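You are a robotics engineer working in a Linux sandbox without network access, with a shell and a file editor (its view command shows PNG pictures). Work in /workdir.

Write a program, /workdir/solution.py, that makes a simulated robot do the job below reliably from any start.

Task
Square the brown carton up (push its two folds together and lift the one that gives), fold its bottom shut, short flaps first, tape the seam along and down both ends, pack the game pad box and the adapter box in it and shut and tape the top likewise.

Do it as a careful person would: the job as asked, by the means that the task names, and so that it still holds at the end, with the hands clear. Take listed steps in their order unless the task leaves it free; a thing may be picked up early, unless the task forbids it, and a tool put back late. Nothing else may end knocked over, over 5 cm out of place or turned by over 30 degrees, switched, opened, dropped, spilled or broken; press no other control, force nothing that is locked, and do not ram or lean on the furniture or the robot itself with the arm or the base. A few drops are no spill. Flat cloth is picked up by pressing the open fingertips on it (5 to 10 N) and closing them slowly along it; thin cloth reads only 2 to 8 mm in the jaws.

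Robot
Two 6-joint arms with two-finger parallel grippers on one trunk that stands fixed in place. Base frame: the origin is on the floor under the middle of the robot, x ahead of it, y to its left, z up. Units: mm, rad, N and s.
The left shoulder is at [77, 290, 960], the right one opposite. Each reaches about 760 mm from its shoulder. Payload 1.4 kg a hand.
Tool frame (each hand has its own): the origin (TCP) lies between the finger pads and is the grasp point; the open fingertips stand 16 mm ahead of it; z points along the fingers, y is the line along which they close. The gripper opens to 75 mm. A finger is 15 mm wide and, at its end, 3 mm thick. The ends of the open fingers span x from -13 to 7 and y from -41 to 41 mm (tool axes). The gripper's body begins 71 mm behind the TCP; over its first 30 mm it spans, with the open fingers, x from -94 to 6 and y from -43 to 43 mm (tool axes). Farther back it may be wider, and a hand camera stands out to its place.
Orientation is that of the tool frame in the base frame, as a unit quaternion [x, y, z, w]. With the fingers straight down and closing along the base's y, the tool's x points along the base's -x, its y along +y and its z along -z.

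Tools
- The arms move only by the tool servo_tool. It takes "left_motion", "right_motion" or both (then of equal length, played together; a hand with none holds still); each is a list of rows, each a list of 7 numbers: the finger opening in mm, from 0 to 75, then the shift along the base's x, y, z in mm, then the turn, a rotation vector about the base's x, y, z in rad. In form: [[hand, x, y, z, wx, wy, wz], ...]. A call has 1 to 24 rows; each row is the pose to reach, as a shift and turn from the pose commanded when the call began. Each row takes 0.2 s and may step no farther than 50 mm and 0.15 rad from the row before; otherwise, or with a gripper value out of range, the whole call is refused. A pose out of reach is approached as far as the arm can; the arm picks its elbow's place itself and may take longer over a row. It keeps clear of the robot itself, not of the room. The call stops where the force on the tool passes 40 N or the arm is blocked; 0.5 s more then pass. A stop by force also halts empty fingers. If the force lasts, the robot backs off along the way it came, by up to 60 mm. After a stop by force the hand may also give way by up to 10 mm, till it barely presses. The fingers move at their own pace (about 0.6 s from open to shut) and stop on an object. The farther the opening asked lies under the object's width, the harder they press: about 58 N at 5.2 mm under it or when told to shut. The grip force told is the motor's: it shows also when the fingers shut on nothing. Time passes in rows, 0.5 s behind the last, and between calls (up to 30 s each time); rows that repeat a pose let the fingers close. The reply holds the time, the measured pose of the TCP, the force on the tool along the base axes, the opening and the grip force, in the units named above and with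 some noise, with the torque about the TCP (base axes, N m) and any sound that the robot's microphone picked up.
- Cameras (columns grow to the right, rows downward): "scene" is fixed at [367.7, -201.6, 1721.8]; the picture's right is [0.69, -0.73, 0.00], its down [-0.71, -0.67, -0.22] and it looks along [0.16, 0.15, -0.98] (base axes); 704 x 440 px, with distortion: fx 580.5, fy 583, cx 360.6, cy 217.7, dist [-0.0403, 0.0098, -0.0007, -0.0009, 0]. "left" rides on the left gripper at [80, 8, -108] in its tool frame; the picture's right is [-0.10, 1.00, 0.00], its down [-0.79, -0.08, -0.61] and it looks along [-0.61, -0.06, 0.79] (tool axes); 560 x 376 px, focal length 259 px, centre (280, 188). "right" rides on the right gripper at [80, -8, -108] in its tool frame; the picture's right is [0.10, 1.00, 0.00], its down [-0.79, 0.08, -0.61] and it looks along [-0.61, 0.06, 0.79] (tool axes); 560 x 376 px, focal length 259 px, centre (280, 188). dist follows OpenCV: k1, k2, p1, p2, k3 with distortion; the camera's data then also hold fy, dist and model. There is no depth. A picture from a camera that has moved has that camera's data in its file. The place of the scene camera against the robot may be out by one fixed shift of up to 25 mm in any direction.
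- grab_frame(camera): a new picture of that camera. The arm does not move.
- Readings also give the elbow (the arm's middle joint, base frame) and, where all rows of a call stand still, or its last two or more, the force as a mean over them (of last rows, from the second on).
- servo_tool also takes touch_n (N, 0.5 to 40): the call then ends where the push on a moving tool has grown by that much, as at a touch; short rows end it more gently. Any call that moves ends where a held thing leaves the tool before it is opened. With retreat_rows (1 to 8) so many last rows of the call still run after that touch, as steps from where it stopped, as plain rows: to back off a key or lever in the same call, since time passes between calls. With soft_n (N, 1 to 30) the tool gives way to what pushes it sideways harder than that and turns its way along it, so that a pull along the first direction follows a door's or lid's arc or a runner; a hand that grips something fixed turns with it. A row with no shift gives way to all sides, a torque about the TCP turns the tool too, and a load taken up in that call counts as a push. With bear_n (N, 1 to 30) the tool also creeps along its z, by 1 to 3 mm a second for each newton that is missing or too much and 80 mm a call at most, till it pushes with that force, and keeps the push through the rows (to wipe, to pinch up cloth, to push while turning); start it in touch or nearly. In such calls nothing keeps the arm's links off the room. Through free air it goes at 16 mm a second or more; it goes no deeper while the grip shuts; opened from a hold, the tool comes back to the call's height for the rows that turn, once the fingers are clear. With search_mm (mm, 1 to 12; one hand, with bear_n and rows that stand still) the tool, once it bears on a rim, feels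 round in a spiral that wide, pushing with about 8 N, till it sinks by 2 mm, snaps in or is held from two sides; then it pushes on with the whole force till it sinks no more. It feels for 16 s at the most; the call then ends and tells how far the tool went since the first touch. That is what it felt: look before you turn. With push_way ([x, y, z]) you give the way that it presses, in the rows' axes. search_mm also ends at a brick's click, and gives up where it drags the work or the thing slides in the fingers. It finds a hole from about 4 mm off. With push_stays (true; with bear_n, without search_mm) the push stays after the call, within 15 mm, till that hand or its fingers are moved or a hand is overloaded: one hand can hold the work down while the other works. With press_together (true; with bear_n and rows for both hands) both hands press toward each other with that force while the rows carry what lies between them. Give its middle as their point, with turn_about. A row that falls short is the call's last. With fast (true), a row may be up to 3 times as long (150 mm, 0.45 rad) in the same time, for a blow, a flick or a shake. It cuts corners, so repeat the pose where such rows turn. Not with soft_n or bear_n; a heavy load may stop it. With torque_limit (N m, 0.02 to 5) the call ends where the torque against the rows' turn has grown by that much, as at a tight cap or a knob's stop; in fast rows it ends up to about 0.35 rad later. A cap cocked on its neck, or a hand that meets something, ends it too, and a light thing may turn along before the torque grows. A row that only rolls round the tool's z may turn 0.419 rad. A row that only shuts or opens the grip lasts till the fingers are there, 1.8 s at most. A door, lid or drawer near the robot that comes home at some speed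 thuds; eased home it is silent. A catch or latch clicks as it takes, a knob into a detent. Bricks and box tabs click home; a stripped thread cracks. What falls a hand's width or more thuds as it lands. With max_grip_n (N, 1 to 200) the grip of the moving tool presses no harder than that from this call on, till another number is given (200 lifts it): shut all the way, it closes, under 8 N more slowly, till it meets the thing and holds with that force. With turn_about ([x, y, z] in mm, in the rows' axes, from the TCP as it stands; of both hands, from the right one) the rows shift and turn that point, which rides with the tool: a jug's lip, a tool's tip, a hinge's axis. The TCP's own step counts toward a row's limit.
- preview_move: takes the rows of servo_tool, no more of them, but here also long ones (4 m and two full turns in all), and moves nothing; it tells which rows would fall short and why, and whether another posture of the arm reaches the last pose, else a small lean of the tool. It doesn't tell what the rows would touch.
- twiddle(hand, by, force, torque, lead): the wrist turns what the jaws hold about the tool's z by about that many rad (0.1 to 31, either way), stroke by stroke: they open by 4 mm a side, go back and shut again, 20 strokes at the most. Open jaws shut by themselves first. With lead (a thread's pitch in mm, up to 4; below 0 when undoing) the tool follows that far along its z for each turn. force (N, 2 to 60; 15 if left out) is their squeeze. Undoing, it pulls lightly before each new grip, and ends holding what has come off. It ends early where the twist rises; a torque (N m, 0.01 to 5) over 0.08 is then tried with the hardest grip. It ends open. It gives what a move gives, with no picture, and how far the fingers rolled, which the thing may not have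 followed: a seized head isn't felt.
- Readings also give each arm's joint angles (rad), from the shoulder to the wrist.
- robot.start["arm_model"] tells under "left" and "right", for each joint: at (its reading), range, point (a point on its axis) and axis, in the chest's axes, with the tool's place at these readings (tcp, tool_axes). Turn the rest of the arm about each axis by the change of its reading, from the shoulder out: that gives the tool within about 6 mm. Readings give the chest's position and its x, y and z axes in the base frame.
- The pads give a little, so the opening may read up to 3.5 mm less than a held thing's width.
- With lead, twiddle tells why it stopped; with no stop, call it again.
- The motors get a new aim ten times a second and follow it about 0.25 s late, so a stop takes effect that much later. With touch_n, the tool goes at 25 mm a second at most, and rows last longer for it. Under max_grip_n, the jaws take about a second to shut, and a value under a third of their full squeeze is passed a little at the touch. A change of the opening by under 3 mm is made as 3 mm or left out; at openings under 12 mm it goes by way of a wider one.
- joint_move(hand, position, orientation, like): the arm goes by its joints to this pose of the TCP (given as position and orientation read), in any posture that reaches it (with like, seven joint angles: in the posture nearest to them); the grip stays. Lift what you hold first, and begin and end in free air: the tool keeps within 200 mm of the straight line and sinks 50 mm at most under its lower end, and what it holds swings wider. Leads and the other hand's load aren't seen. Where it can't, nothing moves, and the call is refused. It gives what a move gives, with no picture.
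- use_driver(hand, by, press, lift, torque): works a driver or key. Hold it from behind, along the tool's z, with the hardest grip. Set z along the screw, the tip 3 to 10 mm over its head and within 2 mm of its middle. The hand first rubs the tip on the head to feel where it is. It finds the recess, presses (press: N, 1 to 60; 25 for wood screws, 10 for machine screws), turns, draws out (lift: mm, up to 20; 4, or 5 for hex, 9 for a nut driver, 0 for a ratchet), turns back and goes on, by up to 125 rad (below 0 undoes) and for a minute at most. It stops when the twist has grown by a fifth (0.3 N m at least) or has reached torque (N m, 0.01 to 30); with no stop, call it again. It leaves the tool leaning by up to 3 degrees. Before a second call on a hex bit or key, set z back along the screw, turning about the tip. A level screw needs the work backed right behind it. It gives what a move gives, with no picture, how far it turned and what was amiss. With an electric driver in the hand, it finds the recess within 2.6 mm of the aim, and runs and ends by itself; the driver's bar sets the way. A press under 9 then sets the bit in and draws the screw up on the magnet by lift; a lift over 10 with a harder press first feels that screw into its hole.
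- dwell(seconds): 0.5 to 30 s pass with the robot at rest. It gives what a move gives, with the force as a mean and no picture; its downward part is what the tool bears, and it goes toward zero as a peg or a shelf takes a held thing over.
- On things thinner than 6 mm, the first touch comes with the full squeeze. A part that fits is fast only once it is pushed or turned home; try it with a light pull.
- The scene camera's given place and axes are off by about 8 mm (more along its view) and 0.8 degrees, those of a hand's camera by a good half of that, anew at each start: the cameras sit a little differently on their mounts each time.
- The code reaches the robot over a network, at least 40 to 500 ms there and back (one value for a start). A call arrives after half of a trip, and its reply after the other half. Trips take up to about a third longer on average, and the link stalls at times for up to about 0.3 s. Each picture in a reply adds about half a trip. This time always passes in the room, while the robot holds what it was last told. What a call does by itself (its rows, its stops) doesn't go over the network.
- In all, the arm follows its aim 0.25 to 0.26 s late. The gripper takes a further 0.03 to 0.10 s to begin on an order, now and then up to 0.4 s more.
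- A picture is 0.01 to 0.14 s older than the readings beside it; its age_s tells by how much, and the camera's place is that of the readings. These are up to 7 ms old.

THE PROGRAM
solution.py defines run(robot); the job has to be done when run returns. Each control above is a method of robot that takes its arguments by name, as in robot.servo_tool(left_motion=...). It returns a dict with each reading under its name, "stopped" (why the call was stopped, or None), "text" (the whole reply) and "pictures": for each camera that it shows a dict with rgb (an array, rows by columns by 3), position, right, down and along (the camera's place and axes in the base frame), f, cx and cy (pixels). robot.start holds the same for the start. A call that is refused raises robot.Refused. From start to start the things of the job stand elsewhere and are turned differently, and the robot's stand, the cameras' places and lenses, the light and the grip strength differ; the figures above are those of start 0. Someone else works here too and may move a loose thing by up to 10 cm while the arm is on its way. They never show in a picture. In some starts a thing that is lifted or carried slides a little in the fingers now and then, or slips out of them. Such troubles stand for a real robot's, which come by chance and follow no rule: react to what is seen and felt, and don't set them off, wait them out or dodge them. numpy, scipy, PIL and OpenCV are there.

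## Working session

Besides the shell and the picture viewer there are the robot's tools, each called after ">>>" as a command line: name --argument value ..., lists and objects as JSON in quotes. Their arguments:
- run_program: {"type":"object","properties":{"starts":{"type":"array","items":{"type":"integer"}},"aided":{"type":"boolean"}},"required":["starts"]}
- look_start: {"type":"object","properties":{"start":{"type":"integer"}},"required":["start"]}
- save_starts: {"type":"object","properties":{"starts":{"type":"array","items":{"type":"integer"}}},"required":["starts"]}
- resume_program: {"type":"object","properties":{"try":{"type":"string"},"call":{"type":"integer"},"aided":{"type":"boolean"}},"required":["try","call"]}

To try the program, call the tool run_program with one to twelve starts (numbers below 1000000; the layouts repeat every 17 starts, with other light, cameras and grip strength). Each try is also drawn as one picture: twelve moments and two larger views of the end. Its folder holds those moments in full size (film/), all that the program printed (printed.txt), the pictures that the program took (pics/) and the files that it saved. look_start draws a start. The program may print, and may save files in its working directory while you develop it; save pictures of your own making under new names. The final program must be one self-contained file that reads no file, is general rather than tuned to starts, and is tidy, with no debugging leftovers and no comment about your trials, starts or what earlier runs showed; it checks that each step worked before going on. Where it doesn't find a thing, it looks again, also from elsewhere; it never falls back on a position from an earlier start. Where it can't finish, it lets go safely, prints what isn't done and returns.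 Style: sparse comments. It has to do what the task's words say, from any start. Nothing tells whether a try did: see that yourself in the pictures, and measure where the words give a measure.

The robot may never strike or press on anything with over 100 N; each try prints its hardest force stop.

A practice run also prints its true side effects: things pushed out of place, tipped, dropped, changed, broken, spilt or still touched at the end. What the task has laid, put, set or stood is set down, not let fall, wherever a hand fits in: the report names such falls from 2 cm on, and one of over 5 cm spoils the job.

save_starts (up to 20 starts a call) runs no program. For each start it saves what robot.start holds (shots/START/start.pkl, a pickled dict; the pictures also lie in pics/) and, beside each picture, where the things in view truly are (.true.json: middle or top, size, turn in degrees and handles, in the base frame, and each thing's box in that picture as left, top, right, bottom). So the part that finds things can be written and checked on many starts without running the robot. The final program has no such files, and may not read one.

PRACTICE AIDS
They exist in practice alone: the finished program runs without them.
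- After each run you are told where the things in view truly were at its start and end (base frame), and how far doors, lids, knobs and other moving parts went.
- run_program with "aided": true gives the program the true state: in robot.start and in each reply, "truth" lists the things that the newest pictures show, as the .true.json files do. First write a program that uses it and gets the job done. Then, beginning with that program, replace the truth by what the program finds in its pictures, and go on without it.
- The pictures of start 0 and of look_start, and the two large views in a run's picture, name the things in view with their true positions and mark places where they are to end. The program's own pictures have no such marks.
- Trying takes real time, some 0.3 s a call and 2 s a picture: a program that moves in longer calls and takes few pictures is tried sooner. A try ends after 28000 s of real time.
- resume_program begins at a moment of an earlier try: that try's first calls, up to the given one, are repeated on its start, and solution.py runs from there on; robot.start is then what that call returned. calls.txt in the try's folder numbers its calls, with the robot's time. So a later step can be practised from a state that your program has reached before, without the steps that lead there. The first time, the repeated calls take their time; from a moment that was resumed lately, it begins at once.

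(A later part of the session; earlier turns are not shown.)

```bash
cd /workdir; cat prog/3_see.py prog/4_things.py
```

```text
# ---------------------------------------------------------------- pictures

GREY, TABLE, CARD, BLUE, GREEN, TAPE, RED, UNSEEN = range(8)
TINTS = np.array([(0, -0.03), (-0.43, -0.2), (0.2, -0.35), (-0.55, 0.5), (-0.74, -0.46), (0.4, -0.8), (0.85, -0.05)],
                 np.float32)


def tints(rgb):
    """Log red and log blue over green, freed of the camera's colour cast, and the green itself."""
    logs = np.log(cv2.GaussianBlur(rgb.astype(np.float32), (0, 0), 0.7) + 4)
    tint = logs[..., [0, 2]] - logs[..., [1]]
    good = (rgb.max(2) < 245) & (rgb.max(2) > 25)
    count = np.histogram2d(*tint[good].T, 200, [[-1, 1], [-1, 1]])[0]
    count = np.log1p(cv2.GaussianBlur(count, (0, 0), 2.5))
    score = 0
    for kind, weight in ((GREY, 1), (TABLE, 1), (CARD, 0.7)):
        i, j = np.round(TINTS[kind] * 100).astype(int) + 65
        score = score + weight * count[i:i + 71, j:j + 71]
    cast = (np.array(np.unravel_index(score.argmax(), score.shape)) - 35) / 100
    return tint - cast.astype(np.float32), np.exp(logs[..., 1])


class View:
    """A picture with its camera's place: `told` as the robot gives it, `T` as it truly is."""

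    def __init__(self, camera, picture):
        self.camera = camera
        axes = np.c_[picture["right"], picture["down"], picture["along"]]
        self.told = self.T = pose(picture["position"], Rotation.from_matrix(axes).as_matrix())
        self.f = vec(picture["f"], picture.get("fy", picture["f"]))
        self.centre = vec(picture["cx"], picture["cy"]) - 0.5
        self.dist = np.array(picture.get("dist", np.zeros(5)), float)
        self.tint, self.light = tints(picture["rgb"])
        self.kind = ((self.tint[:, :, None] - TINTS) ** 2).sum(-1).argmin(-1).astype(np.uint8)

    def project(self, points, T=None):
        T = self.T if T is None else T
        p = (np.asarray(points, float) - T[:3, 3]) @ T[:3, :3]
        x, y = np.moveaxis(np.clip(p[..., :2] / np.maximum(p[..., 2:], 1), -30, 30), -1, 0)
        k1, k2, p1, p2, k3 = self.dist
        r = np.minimum(x * x + y * y, 1)
        s = 1 + r * (k1 + r * (k2 + r * k3))
        return np.stack([x * s + 2 * p1 * x * y + p2 * (r + 2 * x * x),
                         y * s + p1 * (r + 2 * y * y) + 2 * p2 * x * y], -1) * self.f + self.centre

    def kinds(self, points):
        """The kind of colour in which each point of a two-dimensional array shows."""
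        return sample(self.kind, self.project(points), UNSEEN)

    def cover(self, blocks, T=None):
        mask = np.zeros(self.kind.shape, np.uint8)
        for corners in self.project(blocks, T):
            cv2.fillConvexPoly(mask, cv2.convexHull(np.round(corners * 16).astype(np.int32)), 1, shift=4)
        return mask


def sample(image, pixels, outside=0, smooth=False):
    p = np.asarray(pixels, np.float32)
    return cv2.remap(image, p[..., 0], p[..., 1], cv2.INTER_LINEAR if smooth else cv2.INTER_NEAREST,
                     borderMode=cv2.BORDER_CONSTANT, borderValue=outside)


def between(blocks, corner, t):
    points = blocks.reshape(-1, 3)
    return points[corner[:, 0]] * (1 - t[:, None]) + points[corner[:, 1]] * t[:, None]


def outline(view, T, blocks, inside, outside, reach, spacing=5.0):
    """Pairs points on the blocks' outline with the nearest place where the inside colours meet the outside ones."""
    pixels = view.project(blocks, T)
    ends = pixels[:, EDGES].reshape(-1, 2, 2)
    count = (np.minimum(np.linalg.norm(ends[:, 1] - ends[:, 0], axis=1), 1500) // spacing).astype(int)
    edge = np.repeat(np.arange(len(ends)), count)
    if not len(edge):
        return None
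    t = np.concatenate([(np.arange(n) + 0.5) / n for n in count if n])
    corner = (edge // len(EDGES) * 8)[:, None] + EDGES[edge % len(EDGES)]
    p = view.project(between(blocks, corner, t), T)
    normal = (ends[edge, 1] - ends[edge, 0])[:, ::-1] * (1, -1)
    normal /= np.linalg.norm(normal, axis=1, keepdims=True)
    normal *= np.sign(((p - pixels.mean(1)[edge // len(EDGES)]) * normal).sum(1) + 1e-6)[:, None]
    free = sample(view.cover(blocks, T), p[:, None] + vec(1.3, 4, 8)[:, None] * normal[:, None], 1).max(1) == 0
    if not free.any():
        return None
    corner, t, p, normal = corner[free], t[free], p[free], normal[free]
    steps = np.arange(-reach - 4, reach + 4.1, 0.5)
    line = p[:, None] + steps[:, None] * normal[:, None]
    kind, tint = sample(view.kind, line, UNSEEN), sample(view.tint, line, smooth=True)
    n = len(steps) - 17
    inner, outer = np.isin(kind, inside), np.isin(kind, outside)
    light = sample(view.light, line, 1, smooth=True)[..., None]
    colour = light * np.exp(tint)
    way = tint[:, 14:14 + n] - tint[:, 3:3 + n]
    middle = np.log((colour[:, 14:14 + n] + colour[:, 3:3 + n]) / (light[:, 14:14 + n] + light[:, 3:3 + n]))
    before, after = (((tint[:, k:k + n] - middle) * way).sum(-1) for k in (8, 9))
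    hit = (before < 0) & (after >= 0) & inner[:, 3:3 + n] & outer[:, 14:14 + n]
    found = hit.any(1)
    i = np.where(hit, abs(steps[8:8 + n]), 1e9).argmin(1)[found]
    a, b = before[found, i], after[found, i]
    seen = p[found] + (steps[i + 8] + 0.5 * a / (a - b))[:, None] * normal[found]
    return corner[found], t[found], normal[found], seen


def fit(model, guess, spread, reaches=(14, 7, 3, 2)):
    """Fits the numbers that model() turns into (view, camera pose, blocks, inside, outside) items. Returns them,
    their uncertainty and each item's count of matching outline points."""
    guess, spread = np.array(guess, float), np.array(spread, float)
    u = np.zeros(len(guess))
    for reach in reaches:
        pairs = [outline(*item, reach) for item in model(guess + u * spread)]

        def misses(u):
            return [((view.project(between(blocks, *pair[:2]), T) - pair[3]) * pair[2]).sum(1) if pair else np.zeros(0)
                    for (view, T, blocks, _, _), pair in zip(model(guess + u * spread), pairs)]

        for _ in range(2):
            r = np.concatenate(misses(u))
            J = np.array([np.concatenate(misses(u + d)) - r for d in 1e-3 * np.eye(len(u))]).T / 1e-3
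            weight = 0.2 / (1 + (r / max(0.25 * reach, 0.8)) ** 2)
            H = J.T * weight @ J + np.eye(len(u))
            u = u - np.linalg.solve(H, J.T @ (weight * r) + u)
    unsure = np.sqrt(np.diag(np.linalg.inv(H))) * spread
    return guess + u * spread, unsure, np.array([(abs(r) < 1.6).sum() for r in misses(u)])


def search(views, marks, guess, reach, steps):
    """The (x, y, yaw) on a grid round the guess at which the marks show their colours best, and how well."""
    xs, ys, yaws = (g + np.arange(-(r // s), r // s + 1) * s for g, r, s in zip(guess, reach, steps))
    spots, each = np.array([(x, y, 0) for x in xs for y in ys]), np.arange(len(marks))
    best = -np.inf, None, None
    for yaw in yaws:
        points = spots[:, None] + at(placed(0, 0, yaw), marks[:, :3])
        worth = np.array([marks[each, 3 + view.kinds(points)].mean(1) for view in views])
        away = np.linalg.norm((np.c_[spots[:, :2], [yaw] * len(spots)] - guess) / np.maximum(reach, 1), axis=1)
        score = worth.mean(0) - 0.02 * away
        k = score.argmax()
        best = max(best, (score[k], worth[:, k].max(), (*spots[k, :2], yaw)))
    return np.array(best[2]), best[1]


def marks_on(blocks, count, *colours):
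    """Points on the blocks, each with what it is worth to see it in each kind of colour."""
    chosen = np.array(blocks)[np.arange(count) % len(blocks)]
    share = 0.5 + 0.47 * np.sin(np.random.default_rng(0).uniform(-1.6, 1.6, (count, 1, 3)))
    worth = np.full(8, -0.4)
    worth[[TABLE, GREY, UNSEEN]] = -1, 0, 0
    worth[list(colours)] = 1
    return np.c_[chosen[:, 0] + (share @ (chosen[:, [4, 2, 1]] - chosen[:, :1]))[:, 0], np.tile(worth, (count, 1))]


class TableMap:
    """Where the table's top has been seen, in cells of 4 mm."""
    XS, YS = np.arange(60, 1100, 4.0), np.arange(-860, 640, 4.0)

    def __init__(self, views):
        cells = np.stack(np.meshgrid(self.XS, self.YS, TABLE_Z), -1)[:, :, 0]
        self.bare = sum((view.kinds(cells) == TABLE).astype(int) for view in views) >= 2
        xs, ys = self.XS[self.bare.sum(0) > 60], self.YS[self.bare.sum(1) > 45]
        require(len(xs) and len(ys), "the table is not to be seen")
        self.near, self.right, self.left = xs[0], ys[0], ys[-1]

    def kinds(self, points):
        return sample(np.where(self.bare, TABLE, GREY).astype(np.uint8), (points[..., :2] - (self.XS[0], self.YS[0])) / 4)


# ---------------------------------------------------------------- things

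def disc(x, y, radius, low, high, count=10):
    half = radius * math.tan(math.pi / 2 / count)
    return np.array([at(placed(x, y, 180 * k / count, 0), span((-radius, -half, low), (radius, half, high)))
                     for k in range(count)])


class Thing:
    """Stands at `place` (x, y, yaw); `shape` holds further numbers of its looks, known to within `doubt`. After a
    move whose outcome is open, `maybe` lists the states that it may be in."""
    shape = doubt = np.zeros(0)
    UNSURE, STRAY, LOST = (2, 2, 3), 0.33, (220, 220, 180)
    WEIGHT, MIDDLE = 0.0, np.zeros(3)
    grip = home = glimpse = None

    def __init__(self, name, place):
        self.name, self.place, self.on_table, self.maybe = name, vec(*place), True, []

    @property
    def T(self):
        return placed(*self.place)

    def blocks(self):
        return at(self.T, self.hull())

    def hold(self, x, pitch, side, tilt=0):
        """The tool's pose on it at x; side 1 has the camera toward -x, and the fingers point toward +x and down."""
        R = aim((cos(pitch), 0, -sin(pitch)), -side * vec(sin(pitch), 0, cos(pitch)))
        return pose((x, *self.core), spin(X, tilt) @ R)

    def moved(self, place):
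        return np.linalg.norm(np.r_[(self.place - place)[:2], 2 * wrap(self.place[2] - place[2])])

    def taken(self, grip):
        self.on_table, self.grip = False, grip
        self.home = self.place if self.home is None else self.home

    def fell(self, x, y):
        self.on_table, self.place, self.maybe = True, vec(x, y, self.place[2]), [{}]

    def colours(self, views):
        """The share of its marks that show their colour in the best view, and of those that show the bare table."""
        marks = self.marks(self.shape)
        points = at(self.T, marks[None, :, :3])
        worth = np.array([marks[np.arange(len(marks)), 3 + view.kinds(points)[0]] for view in views])
        return (worth > 0).mean(1).max(), (worth == -1).sum() / max((worth != 0).sum(), 1)

    def fitted(self, views, place):
        """A copy of it as it best fits the views near this place, its count of matches, its uncertainty and how well
        its colours show."""
        def model(p):
            return [(view, view.T, at(placed(*p[:3]), blocks), inside, outside)
                    for blocks, inside, outside in self.parts(p[3:]) for view in views]

        p, unsure, matches = fit(model, np.r_[place, self.shape], np.r_[12, 12, 6, self.doubt])
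        other = copy(self)
        other.place, other.shape, other.maybe = p[:3], p[3:], []
        shown, bare = other.colours(views)
        log('   locate', self.name, [v.camera for v in views], p, 'shown', shown, 'bare', bare, 'unsure', unsure[:3], matches.sum())
        return other, matches.sum() * (shown > 0.25 and bare < self.STRAY), unsure[:3], shown - bare

    def searched(self, views, reach):
        place, _ = search(views, self.marks(self.shape), self.place, reach, (10, 10, 6))
        return self.fitted(views, search(views, self.marks(self.shape), place, (8, 8, 6), (4, 4, 2))[0])

    def guesses(self, views, reach):
        fits = []
        for changes in self.maybe:
            state = copy(self)
            vars(state).update(changes)
            fits += [state.fitted(views, state.place), state.searched(views, self.LOST)]
        if fits:
            yield max(fits, key=lambda f: f[1] * f[3])
        else:
            yield self.fitted(views, self.place)
            yield self.searched(views, reach)

    def locate(self, views, reach=(130, 130, 30), known=False):
        """Looks for it at its last place, then round it; a poor view does to confirm a known place."""
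        for other, matches, unsure, shown in self.guesses(views, reach):
            self.glimpse = other.place if matches >= 20 else None
            if matches >= 20 and (unsure < self.UNSURE).all() and (shown > 0.45 or not self.maybe):
                vars(self).update(vars(other))
                return True
            if matches >= 20 and known and (unsure < (8, 8, 3)).all() and self.moved(other.place) < 7:
                return True
        return False


class Box(Thing):
    LOST, SQUEEZE, HAND, SPOTS = (260, 260, 90), 15, "left", (0, -25, 25)

    def __init__(self, name, place, size, colour):
        super().__init__(name, place)
        self.size, self.colour = vec(*size), colour

    @property
    def width(self):
        return self.size[1]

    @property
    def core(self):
        return 0, self.size[2] - 4

    def grips(self):
        shift = 14 + self.size[0] / 11
        return [self.hold(-side * shift, 90 - side * lean, side) for lean in (0, 6) for side in (1, -1)]

    def fell(self, x, y):
        super().fell(x, y)
        self.maybe.append({"size": self.size[[0, 2, 1]]})

    def top(self, low, high):
        return span((*low, 1), (*high, 1.005)) * self.size

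    def hull(self):
        return span((-0.5, -0.5, 0), (0.5, 0.5, 1))[None] * self.size

    def balls(self):
        return np.array([(k * (self.size[0] / 2 - 28), 0, 24, 36) for k in (-1, 0, 1)])

    def parts(self, shape):
        return [(self.hull(), [self.colour], [TABLE, CARD]),
                (self.top((-0.4, -0.41), (0.4, 0.41))[None], [GREY], [self.colour, TABLE])]

    def marks(self, shape):
        ends = [self.top((0.42 * s, -0.5), (0.49 * s, 0.5)) for s in (-1, 1)]
        return np.vstack([marks_on(ends, 30, self.colour), marks_on([self.top((-0.37, -0.36), (0.37, 0.36))], 20, GREY)])


class Gun(Thing):
    """The tape gun on its side: x runs from the handle to the head, and the roller lays tape toward -y. Upside down
    it is its own mirror image, with its side plate on top."""
    ROLLER, MIDDLE, WEIGHT, SQUEEZE = vec(140, -50.5, 29), vec(8, -8, 29), 4.6, 200
    LOST, HAND, SPOTS = (260, 260, 180), "right", (-90, -110, -130)
    HANDLE = span((-152, -29.5, 15), (-26, -6.5, 43))[None]
    width, upside_down = 23, False

    @property
    def core(self):
        return self.as_it_lies(vec(0, -18, 23))[1:]

    def as_it_lies(self, points):
        return points * (1, -1, 1) if self.upside_down else points

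    def grips(self):
        return [self.hold(-64 - 6 * side - 20 * self.upside_down, pitch, side)
                for pitch in (90, 80, 70, 60, 105) for side in (1, -1)]

    def fell(self, x, y):
        super().fell(x, y)
        self.maybe = [{"upside_down": False}, {"upside_down": True}]

    def hull(self):
        return self.as_it_lies(np.concatenate([[span((-153, -30, 0), (0, -6, 46)), span((70, -63, 0), (153, -10, 56))],
                                               disc(36.5, 8.5, 54, 0, 58, 4)]))

    def balls(self):
        balls = np.array([(-135, -18, 29, 22), (-95, -18, 29, 22), (36.5, 8.5, 29, 58), (100, -30, 29, 36),
                          (135, -45, 14, 21), (135, -45, 44, 21)])
        return np.c_[self.as_it_lies(balls[:, :3]), balls[:, 3]]

    def parts(self, shape):
        parts = [(self.HANDLE, [RED], [TABLE]), (disc(36.5, 8.5, 53.5, 5, 53), [TAPE, CARD], [TABLE]),
                 (disc(36.5, 8.5, 36, 52.8, 53), [RED], [TAPE, CARD]), (disc(139, -51, 11.5, 5, 53, 4), [GREY], [TABLE])]
        return [(self.as_it_lies(blocks), *colours) for blocks, *colours in parts]

    def marks(self, shape):
        ring = [at(placed(36.5, 8.5, yaw, 0), span((39, -6, 52), (51, 6, 53))) for yaw in range(0, 360, 20)]
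        if self.upside_down:
            marks = [([span((-152, -29.5, 15), (-55, -6.5, 43))], 28, RED), (ring[1:9], 24, TAPE),
                     ([span((-35, -28, 53), (100, -10, 54))], 10)]
        else:
            marks = [(self.HANDLE, 24, RED), (disc(36.5, 8.5, 32, 52, 53), 20, RED), (ring, 18, TAPE)]
        return np.vstack([marks_on(self.as_it_lies(np.array(blocks)), *more) for blocks, *more in marks])


class Leaflet(Thing):
    """The standing card behind the work, about the middle of its front edge."""

    def hull(self):
        return np.array([block(vec(0, -210, 0), vec(96, 0, 265), 420 * Y, vec(150, 0, -54))])

    def marks(self):
        before = [span((-20, -205, 0), (-2, 205, 0))] + [span((0, 213 * s, 0), (25, 235 * s, 0)) for s in (-1, 1)]
        return np.vstack([marks_on(before[:1] * 3 + before, 60, TABLE),
                          marks_on([span((2, -205, 0), (20, 205, 0)), span((2, -205, 0), (150, 205, 0))], 60, GREY)])


def carton_panels(square=90.0, up=(0, 0, 0, 0), down=0):
    """Walls and flaps about the tube's middle; the upper flaps' angles in the order -x, -y, +x, +y."""
    c, s = 80 * cos(square), 80 * sin(square)
    folds = [vec(-s, 110 + c, 0), vec(-s, c - 110, 0), vec(s, -110 - c, 0), vec(s, 110 - c, 0)]
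    panels = []
    for k in range(4):
        a, b, half = folds[k], folds[(k + 1) % 4], (51, 47)[k % 2]
        e = unit(b - a)
        n, over = vec(e[1], -e[0], 0), 3 * (k % 2) * e
        panels.append(block(a - over - half * Z, b - a + 2 * over, 3 * n, 2 * half * Z))
        for end, angle in ((Z, up[k]), (-Z, down)):
            face = n * cos(angle) + end * sin(angle)
            panels.append(block(a + 3 * e + 1.5 * (n - face) + half * end, b - a - 6 * e, 3 * face,
                                80 * (end * cos(angle) - n * sin(angle))))
    return np.array(panels)


LYING, ON_LEGS, UPRIGHT = range(3)
NEAR, RIGHT, FAR, LEFT = 1, 2, 3, 4


class Carton(Thing):
    """Its shape is the angle of its walls and those of the four upper flaps. Lying, it is placed by the middle of
    the wall that it lies on, and the tube runs along x; standing, its seam runs along y."""
    UNSURE, STRAY, LOST = (3.5, 4.5, 2), 0.1, (180, 180, 48)
    taped = False

    def __init__(self, place):
        super().__init__("carton", place)
        self.stance, self.shape, self.doubt = LYING, vec(2, 0, 0, 0, 0), vec(0.1, 0.1, 0.1, 0.1, 0.1)

    def panels(self, shape):
        if self.stance == LYING:
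            return at(pose((0, -80 * cos(shape[0]), 3 + 80 * sin(shape[0])), np.c_[Z, Y, -X]), carton_panels(shape[0]))
        return carton_panels(shape[0], shape[1:], 90 * (self.stance == UPRIGHT)) + (self.height - 47) * Z

    @property
    def height(self):
        return 99.5 if self.stance == UPRIGHT else 178.0

    @property
    def mouth(self):
        """The middle of the mouth, level with the creases of the short flaps."""
        return placed(*self.place, TABLE_Z + self.height)

    def hull(self):
        return self.panels(self.shape)

    def parts(self, shape):
        return [(self.panels(shape), [CARD, TAPE], [TABLE])]

    def marks(self, shape):
        return marks_on(self.panels(shape), 200, CARD, TAPE)
```

```bash
cd /workdir; cat prog/5_job.py prog/a_run.py src/dev.py src/t1.py
```

```text
# ---------------------------------------------------------------- the workplace

PARK = {"left": tip_at(vec(230, 290, 990), pointing(0, 85)), "right": tip_at(vec(200, -400, 990), pointing(-20, 85))}
SCENE_SPREAD = np.r_[16, 16, 22, np.radians([0.8, 0.8, 0.8])]
CAMERA = {h: vec(80, 8 * SIDE[h], -108) for h in HANDS}
CLEAR_SIGHT = unit((-0.3, 0, 0.95))


class Job:
    """The robot, what it knows of the things on the table, and its ways of finding them."""

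    def __init__(self, robot):
        self.robot, self.arms, self.scene_errors = robot, Arms(robot), np.zeros(6)
        self.left, self.right = self.arms.left, self.arms.right
        self.carton, self.gun = Carton((420, -80, 0)), Gun("tape gun", (430, -490, 0))
        self.boxes = [Box("game pad box", (440, 170, 0), (135, 56, 40), BLUE),
                      Box("adapter box", (440, 230, 0), (90, 55, 50), GREEN)]
        self.edge = None
        self.room = np.array([span((0, -900, 0), (900, 900, 810)), span((0, 385, 0), (900, 900, 2000)),
                              span((520, -500, 0), (900, 250, 1020))])

    def blocks(self, *but):
        things = [thing for thing in (self.carton, self.gun, *self.boxes) if thing.on_table and thing not in but]
        return np.concatenate([self.room] + [thing.blocks() for thing in things])

    def travel(self, grip=None, **goals):
        self.arms.travel(self.blocks(), grip, **goals)

    def look(self, camera):
        view = View(camera, self.arms.take(self.robot.grab_frame(camera=camera))["pictures"][camera])
        if camera in HANDS:
            view.posture, view.mount = self.arms[camera].posture(), inv(self.arms[camera].read) @ view.told
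        view.T = self.camera_pose(view)
        return view

    def camera_pose(self, view, errors=None):
        if view.camera == "scene":
            return nudged(view.told, self.scene_errors if errors is None else errors)
        arm = self.arms[view.camera]
        errors = arm.errors if errors is None else errors
        return nudged(arm.true(view.posture, errors) @ view.mount, errors[9:])

    def viewpoints(self, hand, target, near, far, count, facing=Z, within=60, aside=0.25):
        """Free poses, as (joint angles, pose), from which the hand's camera sees the target beside the fingers."""
        arm, chance, blocks, found = self.arms[hand], self.arms.chance, self.blocks(), []
        for _ in range(max(60 * count, 3000)):
            R = pointing(chance.uniform(-140, 140), chance.uniform(20, 115)) @ rot(Z * chance.uniform(-2.2, 2.2))
            sight = R @ unit(CLEAR_SIGHT + Y * chance.uniform(-aside, aside))
            T = pose(target - sight * chance.uniform(near, far) - R @ CAMERA[hand], R)
            if sight @ facing < -cos(within) and arm.margin(T) > 0.15:
                q = joints_for(hand, T)
                if self.arms.room(hand, q, blocks, 75).min() > 25:
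                    found.append((q, T))
                    if len(found) == count:
                        break
        return found

    def find(self, thing, *hands, reach=(130, 130, 30)):
        """Looks for a thing from above and, if need be, moves these hands out of the way and looks with them."""
        if thing.locate([self.look("scene")], reach):
            return
        views = []
        for k, h in enumerate(hands * 5):
            place = thing.glimpse if k % 2 and thing.glimpse is not None else thing.place
            target = at(placed(*place), thing.hull().mean((0, 1)))
            for _, T in self.viewpoints(h, target, 300, 460, 1, within=45 if thing.maybe else 60):
                self.travel(**{h: T})
            views = views[-1:] + [self.look(h)]
            found = thing.locate(views + [self.look("scene")], reach)
            self.travel(**{h: PARK[h]})
            if found:
                return
            reach = np.maximum(reach, (200, 200, 48))
        raise Failed(f"the {thing.name} is not to be found")

    def approach(self, thing, goals, grip, cameras=("scene",)):
        """Brings the hands to the poses that goals() gives for the thing's place, anew if it is moved meanwhile."""
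        first = thing.place
        for _ in range(4):
            before, poses = thing.place, goals()
            self.travel(grip, **poses)
            if not thing.locate([self.look(camera) for camera in cameras], known=True):
                self.travel(**{h: PARK[h] for h in poses})
                self.find(thing, *poses)
            elif thing.moved(before) < 12:
                return
            require(thing is not self.carton or thing.moved(first) < 40, "the carton has been moved")
        raise Failed(f"the {thing.name} does not stay in its place")

    def confirm(self, thing, *cameras):
        """A last look before the fingers touch it."""
        _, bare = thing.colours([self.look(camera) for camera in cameras])
        log('   confirm', thing.name, bare)
        require(bare < thing.STRAY + 0.1, f"the {thing.name} has been moved")

    def lift(self, hand, thing, grip, height):
        """Takes a thing that lies under the hand."""
        arms, arm, T = self.arms, self.arms[hand], thing.T @ grip
        arms.go(step=13, **{hand: shifted(T, 24 * Z)})
        arms.settle(**{hand: shifted(T, 24 * Z)})
        self.confirm(thing, hand)
        arms.go(step=8, rest=1, **{hand: shifted(arm.aim, -24 * Z)})
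        log('   lift', thing.name, arm.tip - at(T, TIP))
        require(arms.miss(**{hand: T}) < 11, f"the fingers do not get down beside the {thing.name}")
        arms.fingers(options={"max_grip_n": thing.SQUEEZE}, **{hand: 0})
        require(abs(arm.width - thing.width) < 5, f"the {thing.name} is not between the fingers")
        thing.taken(grip)
        arm.carry(thing)
        arms.go(step=12, **{hand: shifted(T, height * Z)})
        require(abs(arm.width - thing.width) < 5, f"the {thing.name} has slipped out")

    def lay(self, hand, place):
        """Sets down what the hand holds over this place."""
        arms, thing = self.arms, self.arms[hand].held
        T = placed(*place) @ thing.grip
        arms.go(step=10, rest=1, **{hand: [shifted(T, 14 * Z), shifted(T, 2 * Z)]})
        arms[hand].carry()
        thing.on_table, thing.place = True, place
        arms.go(step=5, rest=1, **{hand: T})
        arms.fingers(options={"max_grip_n": 200}, **{hand: min(thing.width + 32, 75)})
        arms.go(**{hand: shifted(T, 75 * Z)})

    def set_aside(self, hand, place):
        self.travel(**{hand: shifted(placed(*place) @ self.arms[hand].held.grip, 60 * Z)})
        self.lay(hand, place)

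    def crowding(self, thing, place, *but):
        """By how much the thing would come too near to others or to the table's edge at this place."""
        balls = thing.balls()
        middles = at(placed(*place), balls[:, :3])
        tight = 20 - (distances(middles, self.blocks(thing, *but)[1:]) - balls[:, 3]).min()
        return 5 * max(tight, 0) + 3 * max(self.edge + 40 - middles[:, 0].min(), 0)

    def reaches(self, thing, place):
        """Whether the hand can take the thing from above at this place."""
        blocks, hand = self.blocks(thing)[1:], thing.HAND
        ways = ([shifted(placed(*place) @ grip, z * Z) for z in (0, 75)] for grip in thing.grips())
        return any(self.arms[hand].margin(*way) > 0 and self.arms.ease(hand, way, blocks, 75) > -0.08 for way in ways)

    def haul(self, thing, goal):
        """Drags a thing to this place with a leaning hand."""
        arms, hand, width, plan = self.arms, thing.HAND, min(thing.width + 34, 75), []

        def way(*hold):
            T = thing.T @ thing.hold(*hold)
            low = at(T, [TIP + s * (width / 2 + 3) * Y for s in (-1, 1)])[:, 2].min()
            T = backed(T, max(TABLE_Z + 5 - low, 0) / -T[2, 2])
            there = shifted(T, np.r_[(goal - thing.place)[:2], 3])
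            return {hand: [backed(T, 75), backed(T, 30), T, there, backed(there, 75)]}

        def above():
            plan[:] = self.easiest(product(thing.SPOTS, range(45, 136, 15), (1, -1), range(-36, 37, 9)), way, thing, width=width,
                                   cost=lambda x, pitch, side, tilt: (abs(pitch - 90) + 3 * abs(tilt) + abs(x) / 3) / 1000)
            return {hand: way(*plan)[hand][0]}

        self.approach(thing, above, {hand: width}, ("scene", hand))
        _, near, T, there, away = way(*plan)[hand]
        arms.go(step=12, **{hand: near})
        arms.settle(**{hand: near})
        arms.go(step=8, rest=1, **{hand: shifted(arms[hand].aim, (T - near)[:3, 3])})
        arms.fingers(options={"max_grip_n": 15}, **{hand: 0})
        log('   haul', thing.name, thing.place, goal, arms[hand].tip - at(T, TIP), arms[hand].width)
        require(arms[hand].width > 12, f"the {thing.name} is not between the fingers")
        thing.taken(None)
        thing.fell(*goal[:2])
        arms.go(step=8, rest=2, **{hand: there})
        arms.fingers(options={"max_grip_n": 200}, **{hand: width})
        arms.go(step=10, **{hand: away})
        self.find(thing, hand)

    def fetch(self, thing):
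        """Drags a thing that has got out of an upright hand's reach back into it."""
        def cost(place):
            out = np.linalg.norm((at(placed(*place), thing.SPOTS[0] * X) - SHOULDER[thing.HAND])[:2])
            return (max(out - 440, 0) + thing.moved(place) / 4
                    + sum(self.crowding(thing, thing.place + t * (place - thing.place)) for t in (0.5, 1)))

        for _ in range(4):
            if self.reaches(thing, thing.place):
                return
            self.haul(thing, min((thing.place + far * vec(cos(a), sin(a), 0) for far in (50, 90, 130, 170)
                                  for a in range(0, 360, 20)), key=cost))
        raise Failed(f"the {thing.name} does not come within reach")

    def easiest(self, options, ways, *but, width=60, cost=lambda *option: 0):
        """The option whose ways (lists of poses, by hand) leave the arms enough room at the least cost."""
        blocks, best = self.blocks(*but)[1:], (np.inf, None)
        for option in sorted(options, key=lambda option: cost(*option)):
            if cost(*option) >= best[0]:
                break
            ease = min(self.arms.ease(h, poses, blocks, width) for h, poses in ways(*option).items())
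            best = min(best, (cost(*option) + max(0.12 - ease, 0) + 5 * max(0.03 - ease, 0), option), key=lambda b: b[0])
        log('   easiest', best[1], best[0] - cost(*best[1]))
        return best[1]

    def calibrate(self):
        """Learns the errors of the arms and the cameras from many views of the flat carton. Returns the views."""
        self.travel(**PARK)
        views, flat = [self.look("scene")], self.carton.hull()
        self.carton.place, _ = search(views, self.carton.marks(self.carton.shape), self.carton.place, (220, 200, 50), (12, 12, 5))
        for h in HANDS:
            choice = self.viewpoints(h, at(self.carton.T, (0, -80, 0)), 280, 400, 200)
            picked = choice[:1]
            while len(picked) < min(10, len(choice)):
                picked.append(max(choice, key=lambda c: min(
                    np.linalg.norm((c[0] - q) * (1.5, 1.5, 1.5, 1, 1, 0.5)) for q, _ in picked)))
            for _, T in sorted(picked, key=lambda c: c[0][5] * SIDE[h]):
                self.travel(**{h: T})
                views.append(self.look(h))
            self.travel(**{h: PARK[h]})
        views.append(self.look("scene"))
        parts = {"scene": slice(3, 9), "left": slice(9, 24), "right": slice(24, 39)}

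        def model(p):
            blocks = at(placed(*p[:3]), flat)
            return [(v, self.camera_pose(v, p[parts[v.camera]]), blocks, [CARD], [TABLE]) for v in views]

        p, _, matches = fit(model, np.r_[self.carton.place, np.zeros(6), Arm.USUAL, Arm.USUAL],
                            np.r_[40, 40, 10, SCENE_SPREAD, Arm.SPREAD, Arm.SPREAD], (45, 30, 14, 7, 3, 2, 2))
        log('calibrated', p[:3], matches)
        if min(matches[0], matches[-1]) < max(40, 0.75 * max(matches[0], matches[-1])) or (matches < 35).sum() > 5:
            return None
        self.scene_errors, self.left.errors, self.right.errors = (p[part] for part in parts.values())
        self.carton.place = p[:3]
        for view in views:
            view.T = self.camera_pose(view)
        return views

    def survey(self):
        for thing in (self.gun, *self.boxes):
            thing.on_table = False
        views = self.calibrate() or self.calibrate() or self.calibrate()
        require(views, "the flat carton is not to be found")
        table, leaflet = TableMap(views), Leaflet("leaflet", (680, -130, 0))
        leaflet.place, worth = search([table], leaflet.marks(), leaflet.place, (176, 176, 30), (8, 8, 3))
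        if worth < 0.6:
            leaflet.place = vec(table.near + 380, -130, 0)
        self.edge = table.near
        room = [span((table.near, table.right, 0), (1200, table.left, TABLE_Z)),
                span((-300, table.left - 10, 0), (1200, 900, 2000)), *leaflet.blocks()]
        for thing, hand in ((self.gun, "right"), *((box, "left") for box in self.boxes)):
            self.find(thing, hand, reach=(200, 170, 42))
            thing.on_table = True
        self.room = np.array(room)
        log('room', table.near, table.left, table.right, leaflet.place, worth)


# ---------------------------------------------------------------- the whole job

STEPS = (("find the things", Job.survey),
         ("square the carton up", square_up),
         ("stand it bottom up", stand_up),
         ("fold the bottom's short flaps", fold_bottom_short_flaps),
         ("shut and tape the bottom", seal),
         ("turn the carton over", turn_over),
         ("pack the game pad box", pack_game_pad),
         ("pack the adapter box", pack_adapter),
         ("fold the top's short flaps", fold_top_short_flaps),
         ("shut and tape the top", seal),
         ("put the tape gun back", put_gun_back))


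def withdraw(job):
    """Frees the hands after a mishap, sets down what they still hold and parks them."""
    arms, troubles = job.arms, suppress(Failed, job.robot.Refused)
    for arm in (job.left, job.right):
        if arm.held and arm.width < 12:
            arm.held.fell(*(arm.now @ inv(arm.held.grip))[:2, 3])
            arm.carry()
        if not arm.held and arm.grip == 0 and arm.width > 1.2:
            with troubles:
                arms.fingers(**{arm.hand: min(arm.width + 30, 75)})
    with troubles:
        arms.go(step=10, **{h: arms[h].now for h in HANDS})
    for h in HANDS:
        if arms.miss(**{h: PARK[h]}) > 30:
            with troubles:
                T = arms[h].now if arms[h].held else backed(arms[h].now, 45)
                arms.go(step=10, **{h: [T, shifted(leaned(h, T, 5), 45 * Z)]})
    for h in HANDS:
        if arms[h].held:
            with troubles:
                job.set_aside(h, gun_rest(job) if arms[h].held is job.gun else arms[h].held.place)
    with troubles:
        job.travel({h: 75 for h in HANDS if not arms[h].held}, **PARK)


def attempt(job, what, step, times=5):
    for _ in range(times):
        try:
            step(job)
            return True
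        except Exception as trouble:
            print(f"Trying to {what}: {trouble}.")
            withdraw(job)
    return False


def run(robot):
    job = Job(robot)
    for k, (what, step) in enumerate(STEPS):
        if not attempt(job, what, step):
            left = [what for what, _ in STEPS[k:-1]]
            if not attempt(job, *STEPS[-1], times=1):
                left.append(STEPS[-1][0])
            if left:
                print("Not done: " + "; ".join(left) + ".")
                return
    print("The carton is packed and taped.")


# ---- development only
import sys, builtins, os, json, pickle, glob, time, traceback
from copy import deepcopy
FAULT=[None]; OPEN=[]
_LOG=open('log.txt','a')
def log(*a):
    with np.printoptions(precision=1,suppress=True,linewidth=250):
        print(*[round(float(v),2) if isinstance(v,(float,np.floating)) else v for v in a],file=_LOG,flush=True)
TRUTH={}; SHOTS=[0]; CLOCK=[0]; CALLS=[0]; REC=[]
class Counted:
    def __init__(s,r): s.r=r; s.start=r.start; s.Refused=r.Refused
    def __getattr__(s,n):
        f=getattr(s.r,n)
        def g(**k):
            CALLS[0]+=1
            if OPEN and n=='servo_tool':
                h,w=OPEN.pop()
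                for row in k[h+'_motion'][-3:]: row[0]=w
            try: return f(**k)
            except s.Refused as e: log('   REFUSED',CALLS[0],str(e)[:200]); raise
        return g
def truth_line(truth):
    seen={t['name']:t for t in truth}
    sh=lambda n:n.replace('brown carton ','').replace(' flap','').replace('bottom','B').replace('top','T').replace(' ','').replace('front','f').replace('back','b').replace('left','l').replace('right','r').replace('wall','W')
    s=' '.join(sh(n)+'=%g'%t['now'] for n,t in sorted(seen.items()) if 'now' in t and abs(t['now'])>1.5 and not (n.endswith('back wall') and any(k.endswith(('left wall','right wall')) for k in seen)))
    t=seen.get('brown carton')
    return s+(f" {[round(v) for v in t['centre']]} y{t['yaw']} t{t.get('tilt')}" if t else '')
_take=Arms.take
def _dev_take(self,reply):
    extra=[l.replace('approached as far as the arm can','')[:160] for l in reply.get('text','').split('\n') if l and not l.startswith(('stops so far','time','left_','right_','chest','left joints','right joints','stopped: None','truth','taken'))]
    if extra and reply is not self.robot.start: log('   TEXT',CALLS[0],reply.get('time'),extra)
    self.reply=reply; CLOCK[0]=reply.get('time',CLOCK[0])
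    if reply.get('truth'): TRUTH.update({t['name']:dict(t,time=CLOCK[0]) for t in reply['truth']})
    return _take(self,reply)
Arms.take=_dev_take
_play=Arms.play
def _dev_play(self,tracks,*a,**k):
    for h,t in tracks.items():
        m=self[h].margin(*t)
        if m<-0.02: log('   REACH',CALLS[0]+1,h,m)
    if FAULT[0]: FAULT[0](self,[f.name for f in traceback.extract_stack()],tracks)
    try: return _play(self,tracks,*a,**k)
    finally: REC.append(dict(call=CALLS[0],time=CLOCK[0],**{h:dict(now=self[h].now,aim=self[h].aim,w=self[h].width,F=self[h].exerted()) for h in HANDS}))
Arms.play=_dev_play
_look=Job.look
def _dev_look(self,camera):
    v=_look(self,camera); r=self.arms.reply; p=r['pictures'][camera]
    v.number=SHOTS[0]; SHOTS[0]+=1
    S=dict(cam=camera,time=CLOCK[0],call=CALLS[0],pic={k:(cv2.imencode('.jpg',x[:,:,::-1],[cv2.IMWRITE_JPEG_QUALITY,97,cv2.IMWRITE_JPEG_SAMPLING_FACTOR,cv2.IMWRITE_JPEG_SAMPLING_FACTOR_444])[1] if k=='rgb' else x) for k,x in p.items()},truth=r.get('truth'),T=v.T,posture=getattr(v,'posture',None),mount=getattr(v,'mount',None),now={h:self.arms[h].now for h in HANDS},w={h:self.arms[h].width for h in HANDS},state=freeze(self))
    pickle.dump(S,open('shot%03d.pkl'%v.number,'wb'))
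    if self.edge and camera=='scene' and r.get('truth'): log('  #%d'%v.number,truth_line(r['truth']))
    return v
Job.look=_dev_look
def _parts(job): return dict(job=job,arms=job.arms,left=job.left,right=job.right,carton=job.carton,gun=job.gun,b0=job.boxes[0],b1=job.boxes[1])
def freeze(job):
    ok=lambda v:v is None or isinstance(v,(np.ndarray,int,float,str,bool,np.floating,np.integer,np.bool_,np.random.Generator,set)) or (isinstance(v,(list,tuple)) and all(map(ok,v)))
    return deepcopy({n:{k:v for k,v in vars(o).items() if ok(v)} for n,o in _parts(job).items()})
def thaw(job,state):
    for n,o in _parts(job).items(): vars(o).update(state[n])
    if state['job'].get('gun_home') is not None: job.gun.home=state['job']['gun_home']
def checkpoint(job,name):
    log('== %s call %d t %.0f'%(name,CALLS[0],CLOCK[0])); 
    pickle.dump(dict(name=name,calls=CALLS[0],time=CLOCK[0],state=freeze(job),truth=TRUTH),open('ckpt_%s.pkl'%name,'wb'))
def restore(job):
    """On a resumed try: the name of the step to go on with."""
    if job.robot.start['time']<1: return None
    best=None
    for f in sorted(glob.glob('/workdir/runs/*/ckpt_*.pkl')):
        c=pickle.load(open(f,'rb')); d=abs(c['time']-job.robot.start['time'])+sum(np.abs(c['state'][h]['read'][:3,3]-job.arms[h].read[:3,3]).sum() for h in HANDS if h+'_position' in job.robot.start)
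        if best is None or d<=best[0]: best=d,c,f
    d,c,f=best; log('resumed',f[14:],d); thaw(job,c['state']); CALLS[0]=c['calls']; CLOCK[0]=c['time']; TRUTH.update(c['truth'])
    return c['name']
def print(*a,**k):
    if 'file' in k: return builtins.print(*a,**k)
    builtins.print(*a); log('PRINT',CALLS[0],*a)
_withdraw=withdraw
def withdraw(job):
    FAULT[0]=None
    log('FAILED call',CALLS[0],' < '.join('%s:%s'%(f.name,f.line[:40]) for f in traceback.extract_tb(sys.exc_info()[2])[::-1] if f.name not in ('require','_dev_play','attempt','g'))[:400])
    for c in ('scene','left','right'): job.look(c)
    _withdraw(job); log('  withdrawn',CALLS[0],[job.arms.miss(**{h:PARK[h]}) for h in HANDS]>[30,30])
def dev_run(robot,steps,last=None):
    job=Job(Counted(robot)); first=restore(job); names=[n for n,_ in steps]
    first=RENAME.get(first,first); luck=np.random.default_rng(int(abs(robot.start['left_position'][0]*1000)))
    try:
        for name,step in steps[names.index(first) if first else 0:]:
            job.arms.wait(0.5) if name!=first and name!=names[0] else None
            checkpoint(job,name)
            FAULT[0]=FAULTS[name](job,luck) if name in FAULTS else None
            if not attempt(job,name,step): log('GAVE UP',name); return
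            if name==last: break
        job.arms.wait(0.5); checkpoint(job,names[names.index(name)+1] if name!=names[-1] else 'end')
    except Exception:
        log('FAILED CRASH',CALLS[0],''.join(traceback.format_exc().splitlines(True)[-9:]))
    finally: pickle.dump(REC,open('rec.pkl','wb'))

def drop(hand,places,rows):
    """Opens the fingers once, some rows into the moves made under these functions."""
    def make(job,luck):
        left=[int(luck.integers(*rows))]
        def fn(arms,stack,tracks):
            if hand not in tracks or not any(all(p in stack for p in ps.split('+')) for ps in places): return
            if not (arms[hand].grip==0 and arms[hand].width>1.2): return
            t=tracks[hand]; left[0]-=len(t)
            if left[0]>0: return
            FAULT[0]=None; t=t[:max(len(t)+left[0],0)+3]
            if len(t)>8: _play(arms,{hand:t[:-8]})
            OPEN.append((hand,min(arms[hand].width+14,75))); _play(arms,{hand:t[-8:]})
            log('INJECT',CALLS[0],stack[-6:-1],t[max(len(t)-3,0)][:3,3])
            _play(arms,{hand:t[-1:]*5}); raise Failed('injected drop')
        return fn
    return make
DEV_STEPS=list(zip('survey square stand short seal turn pad adapter short2 seal2 back'.split(),[s for _,s in STEPS]))
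RENAME=dict(lay='square',gun='seal',face='seal',insp='seal',face2='seal2',insp2='seal2')
G=drop('right',['line_up','leave','set_aside'],(3,90)); B=drop('left',['put_in'],(8,36))
FAULTS=dict(seal=G,seal2=G,pad=B,adapter=B)
def run(robot):
    dev_run(robot,DEV_STEPS,LAST)
```

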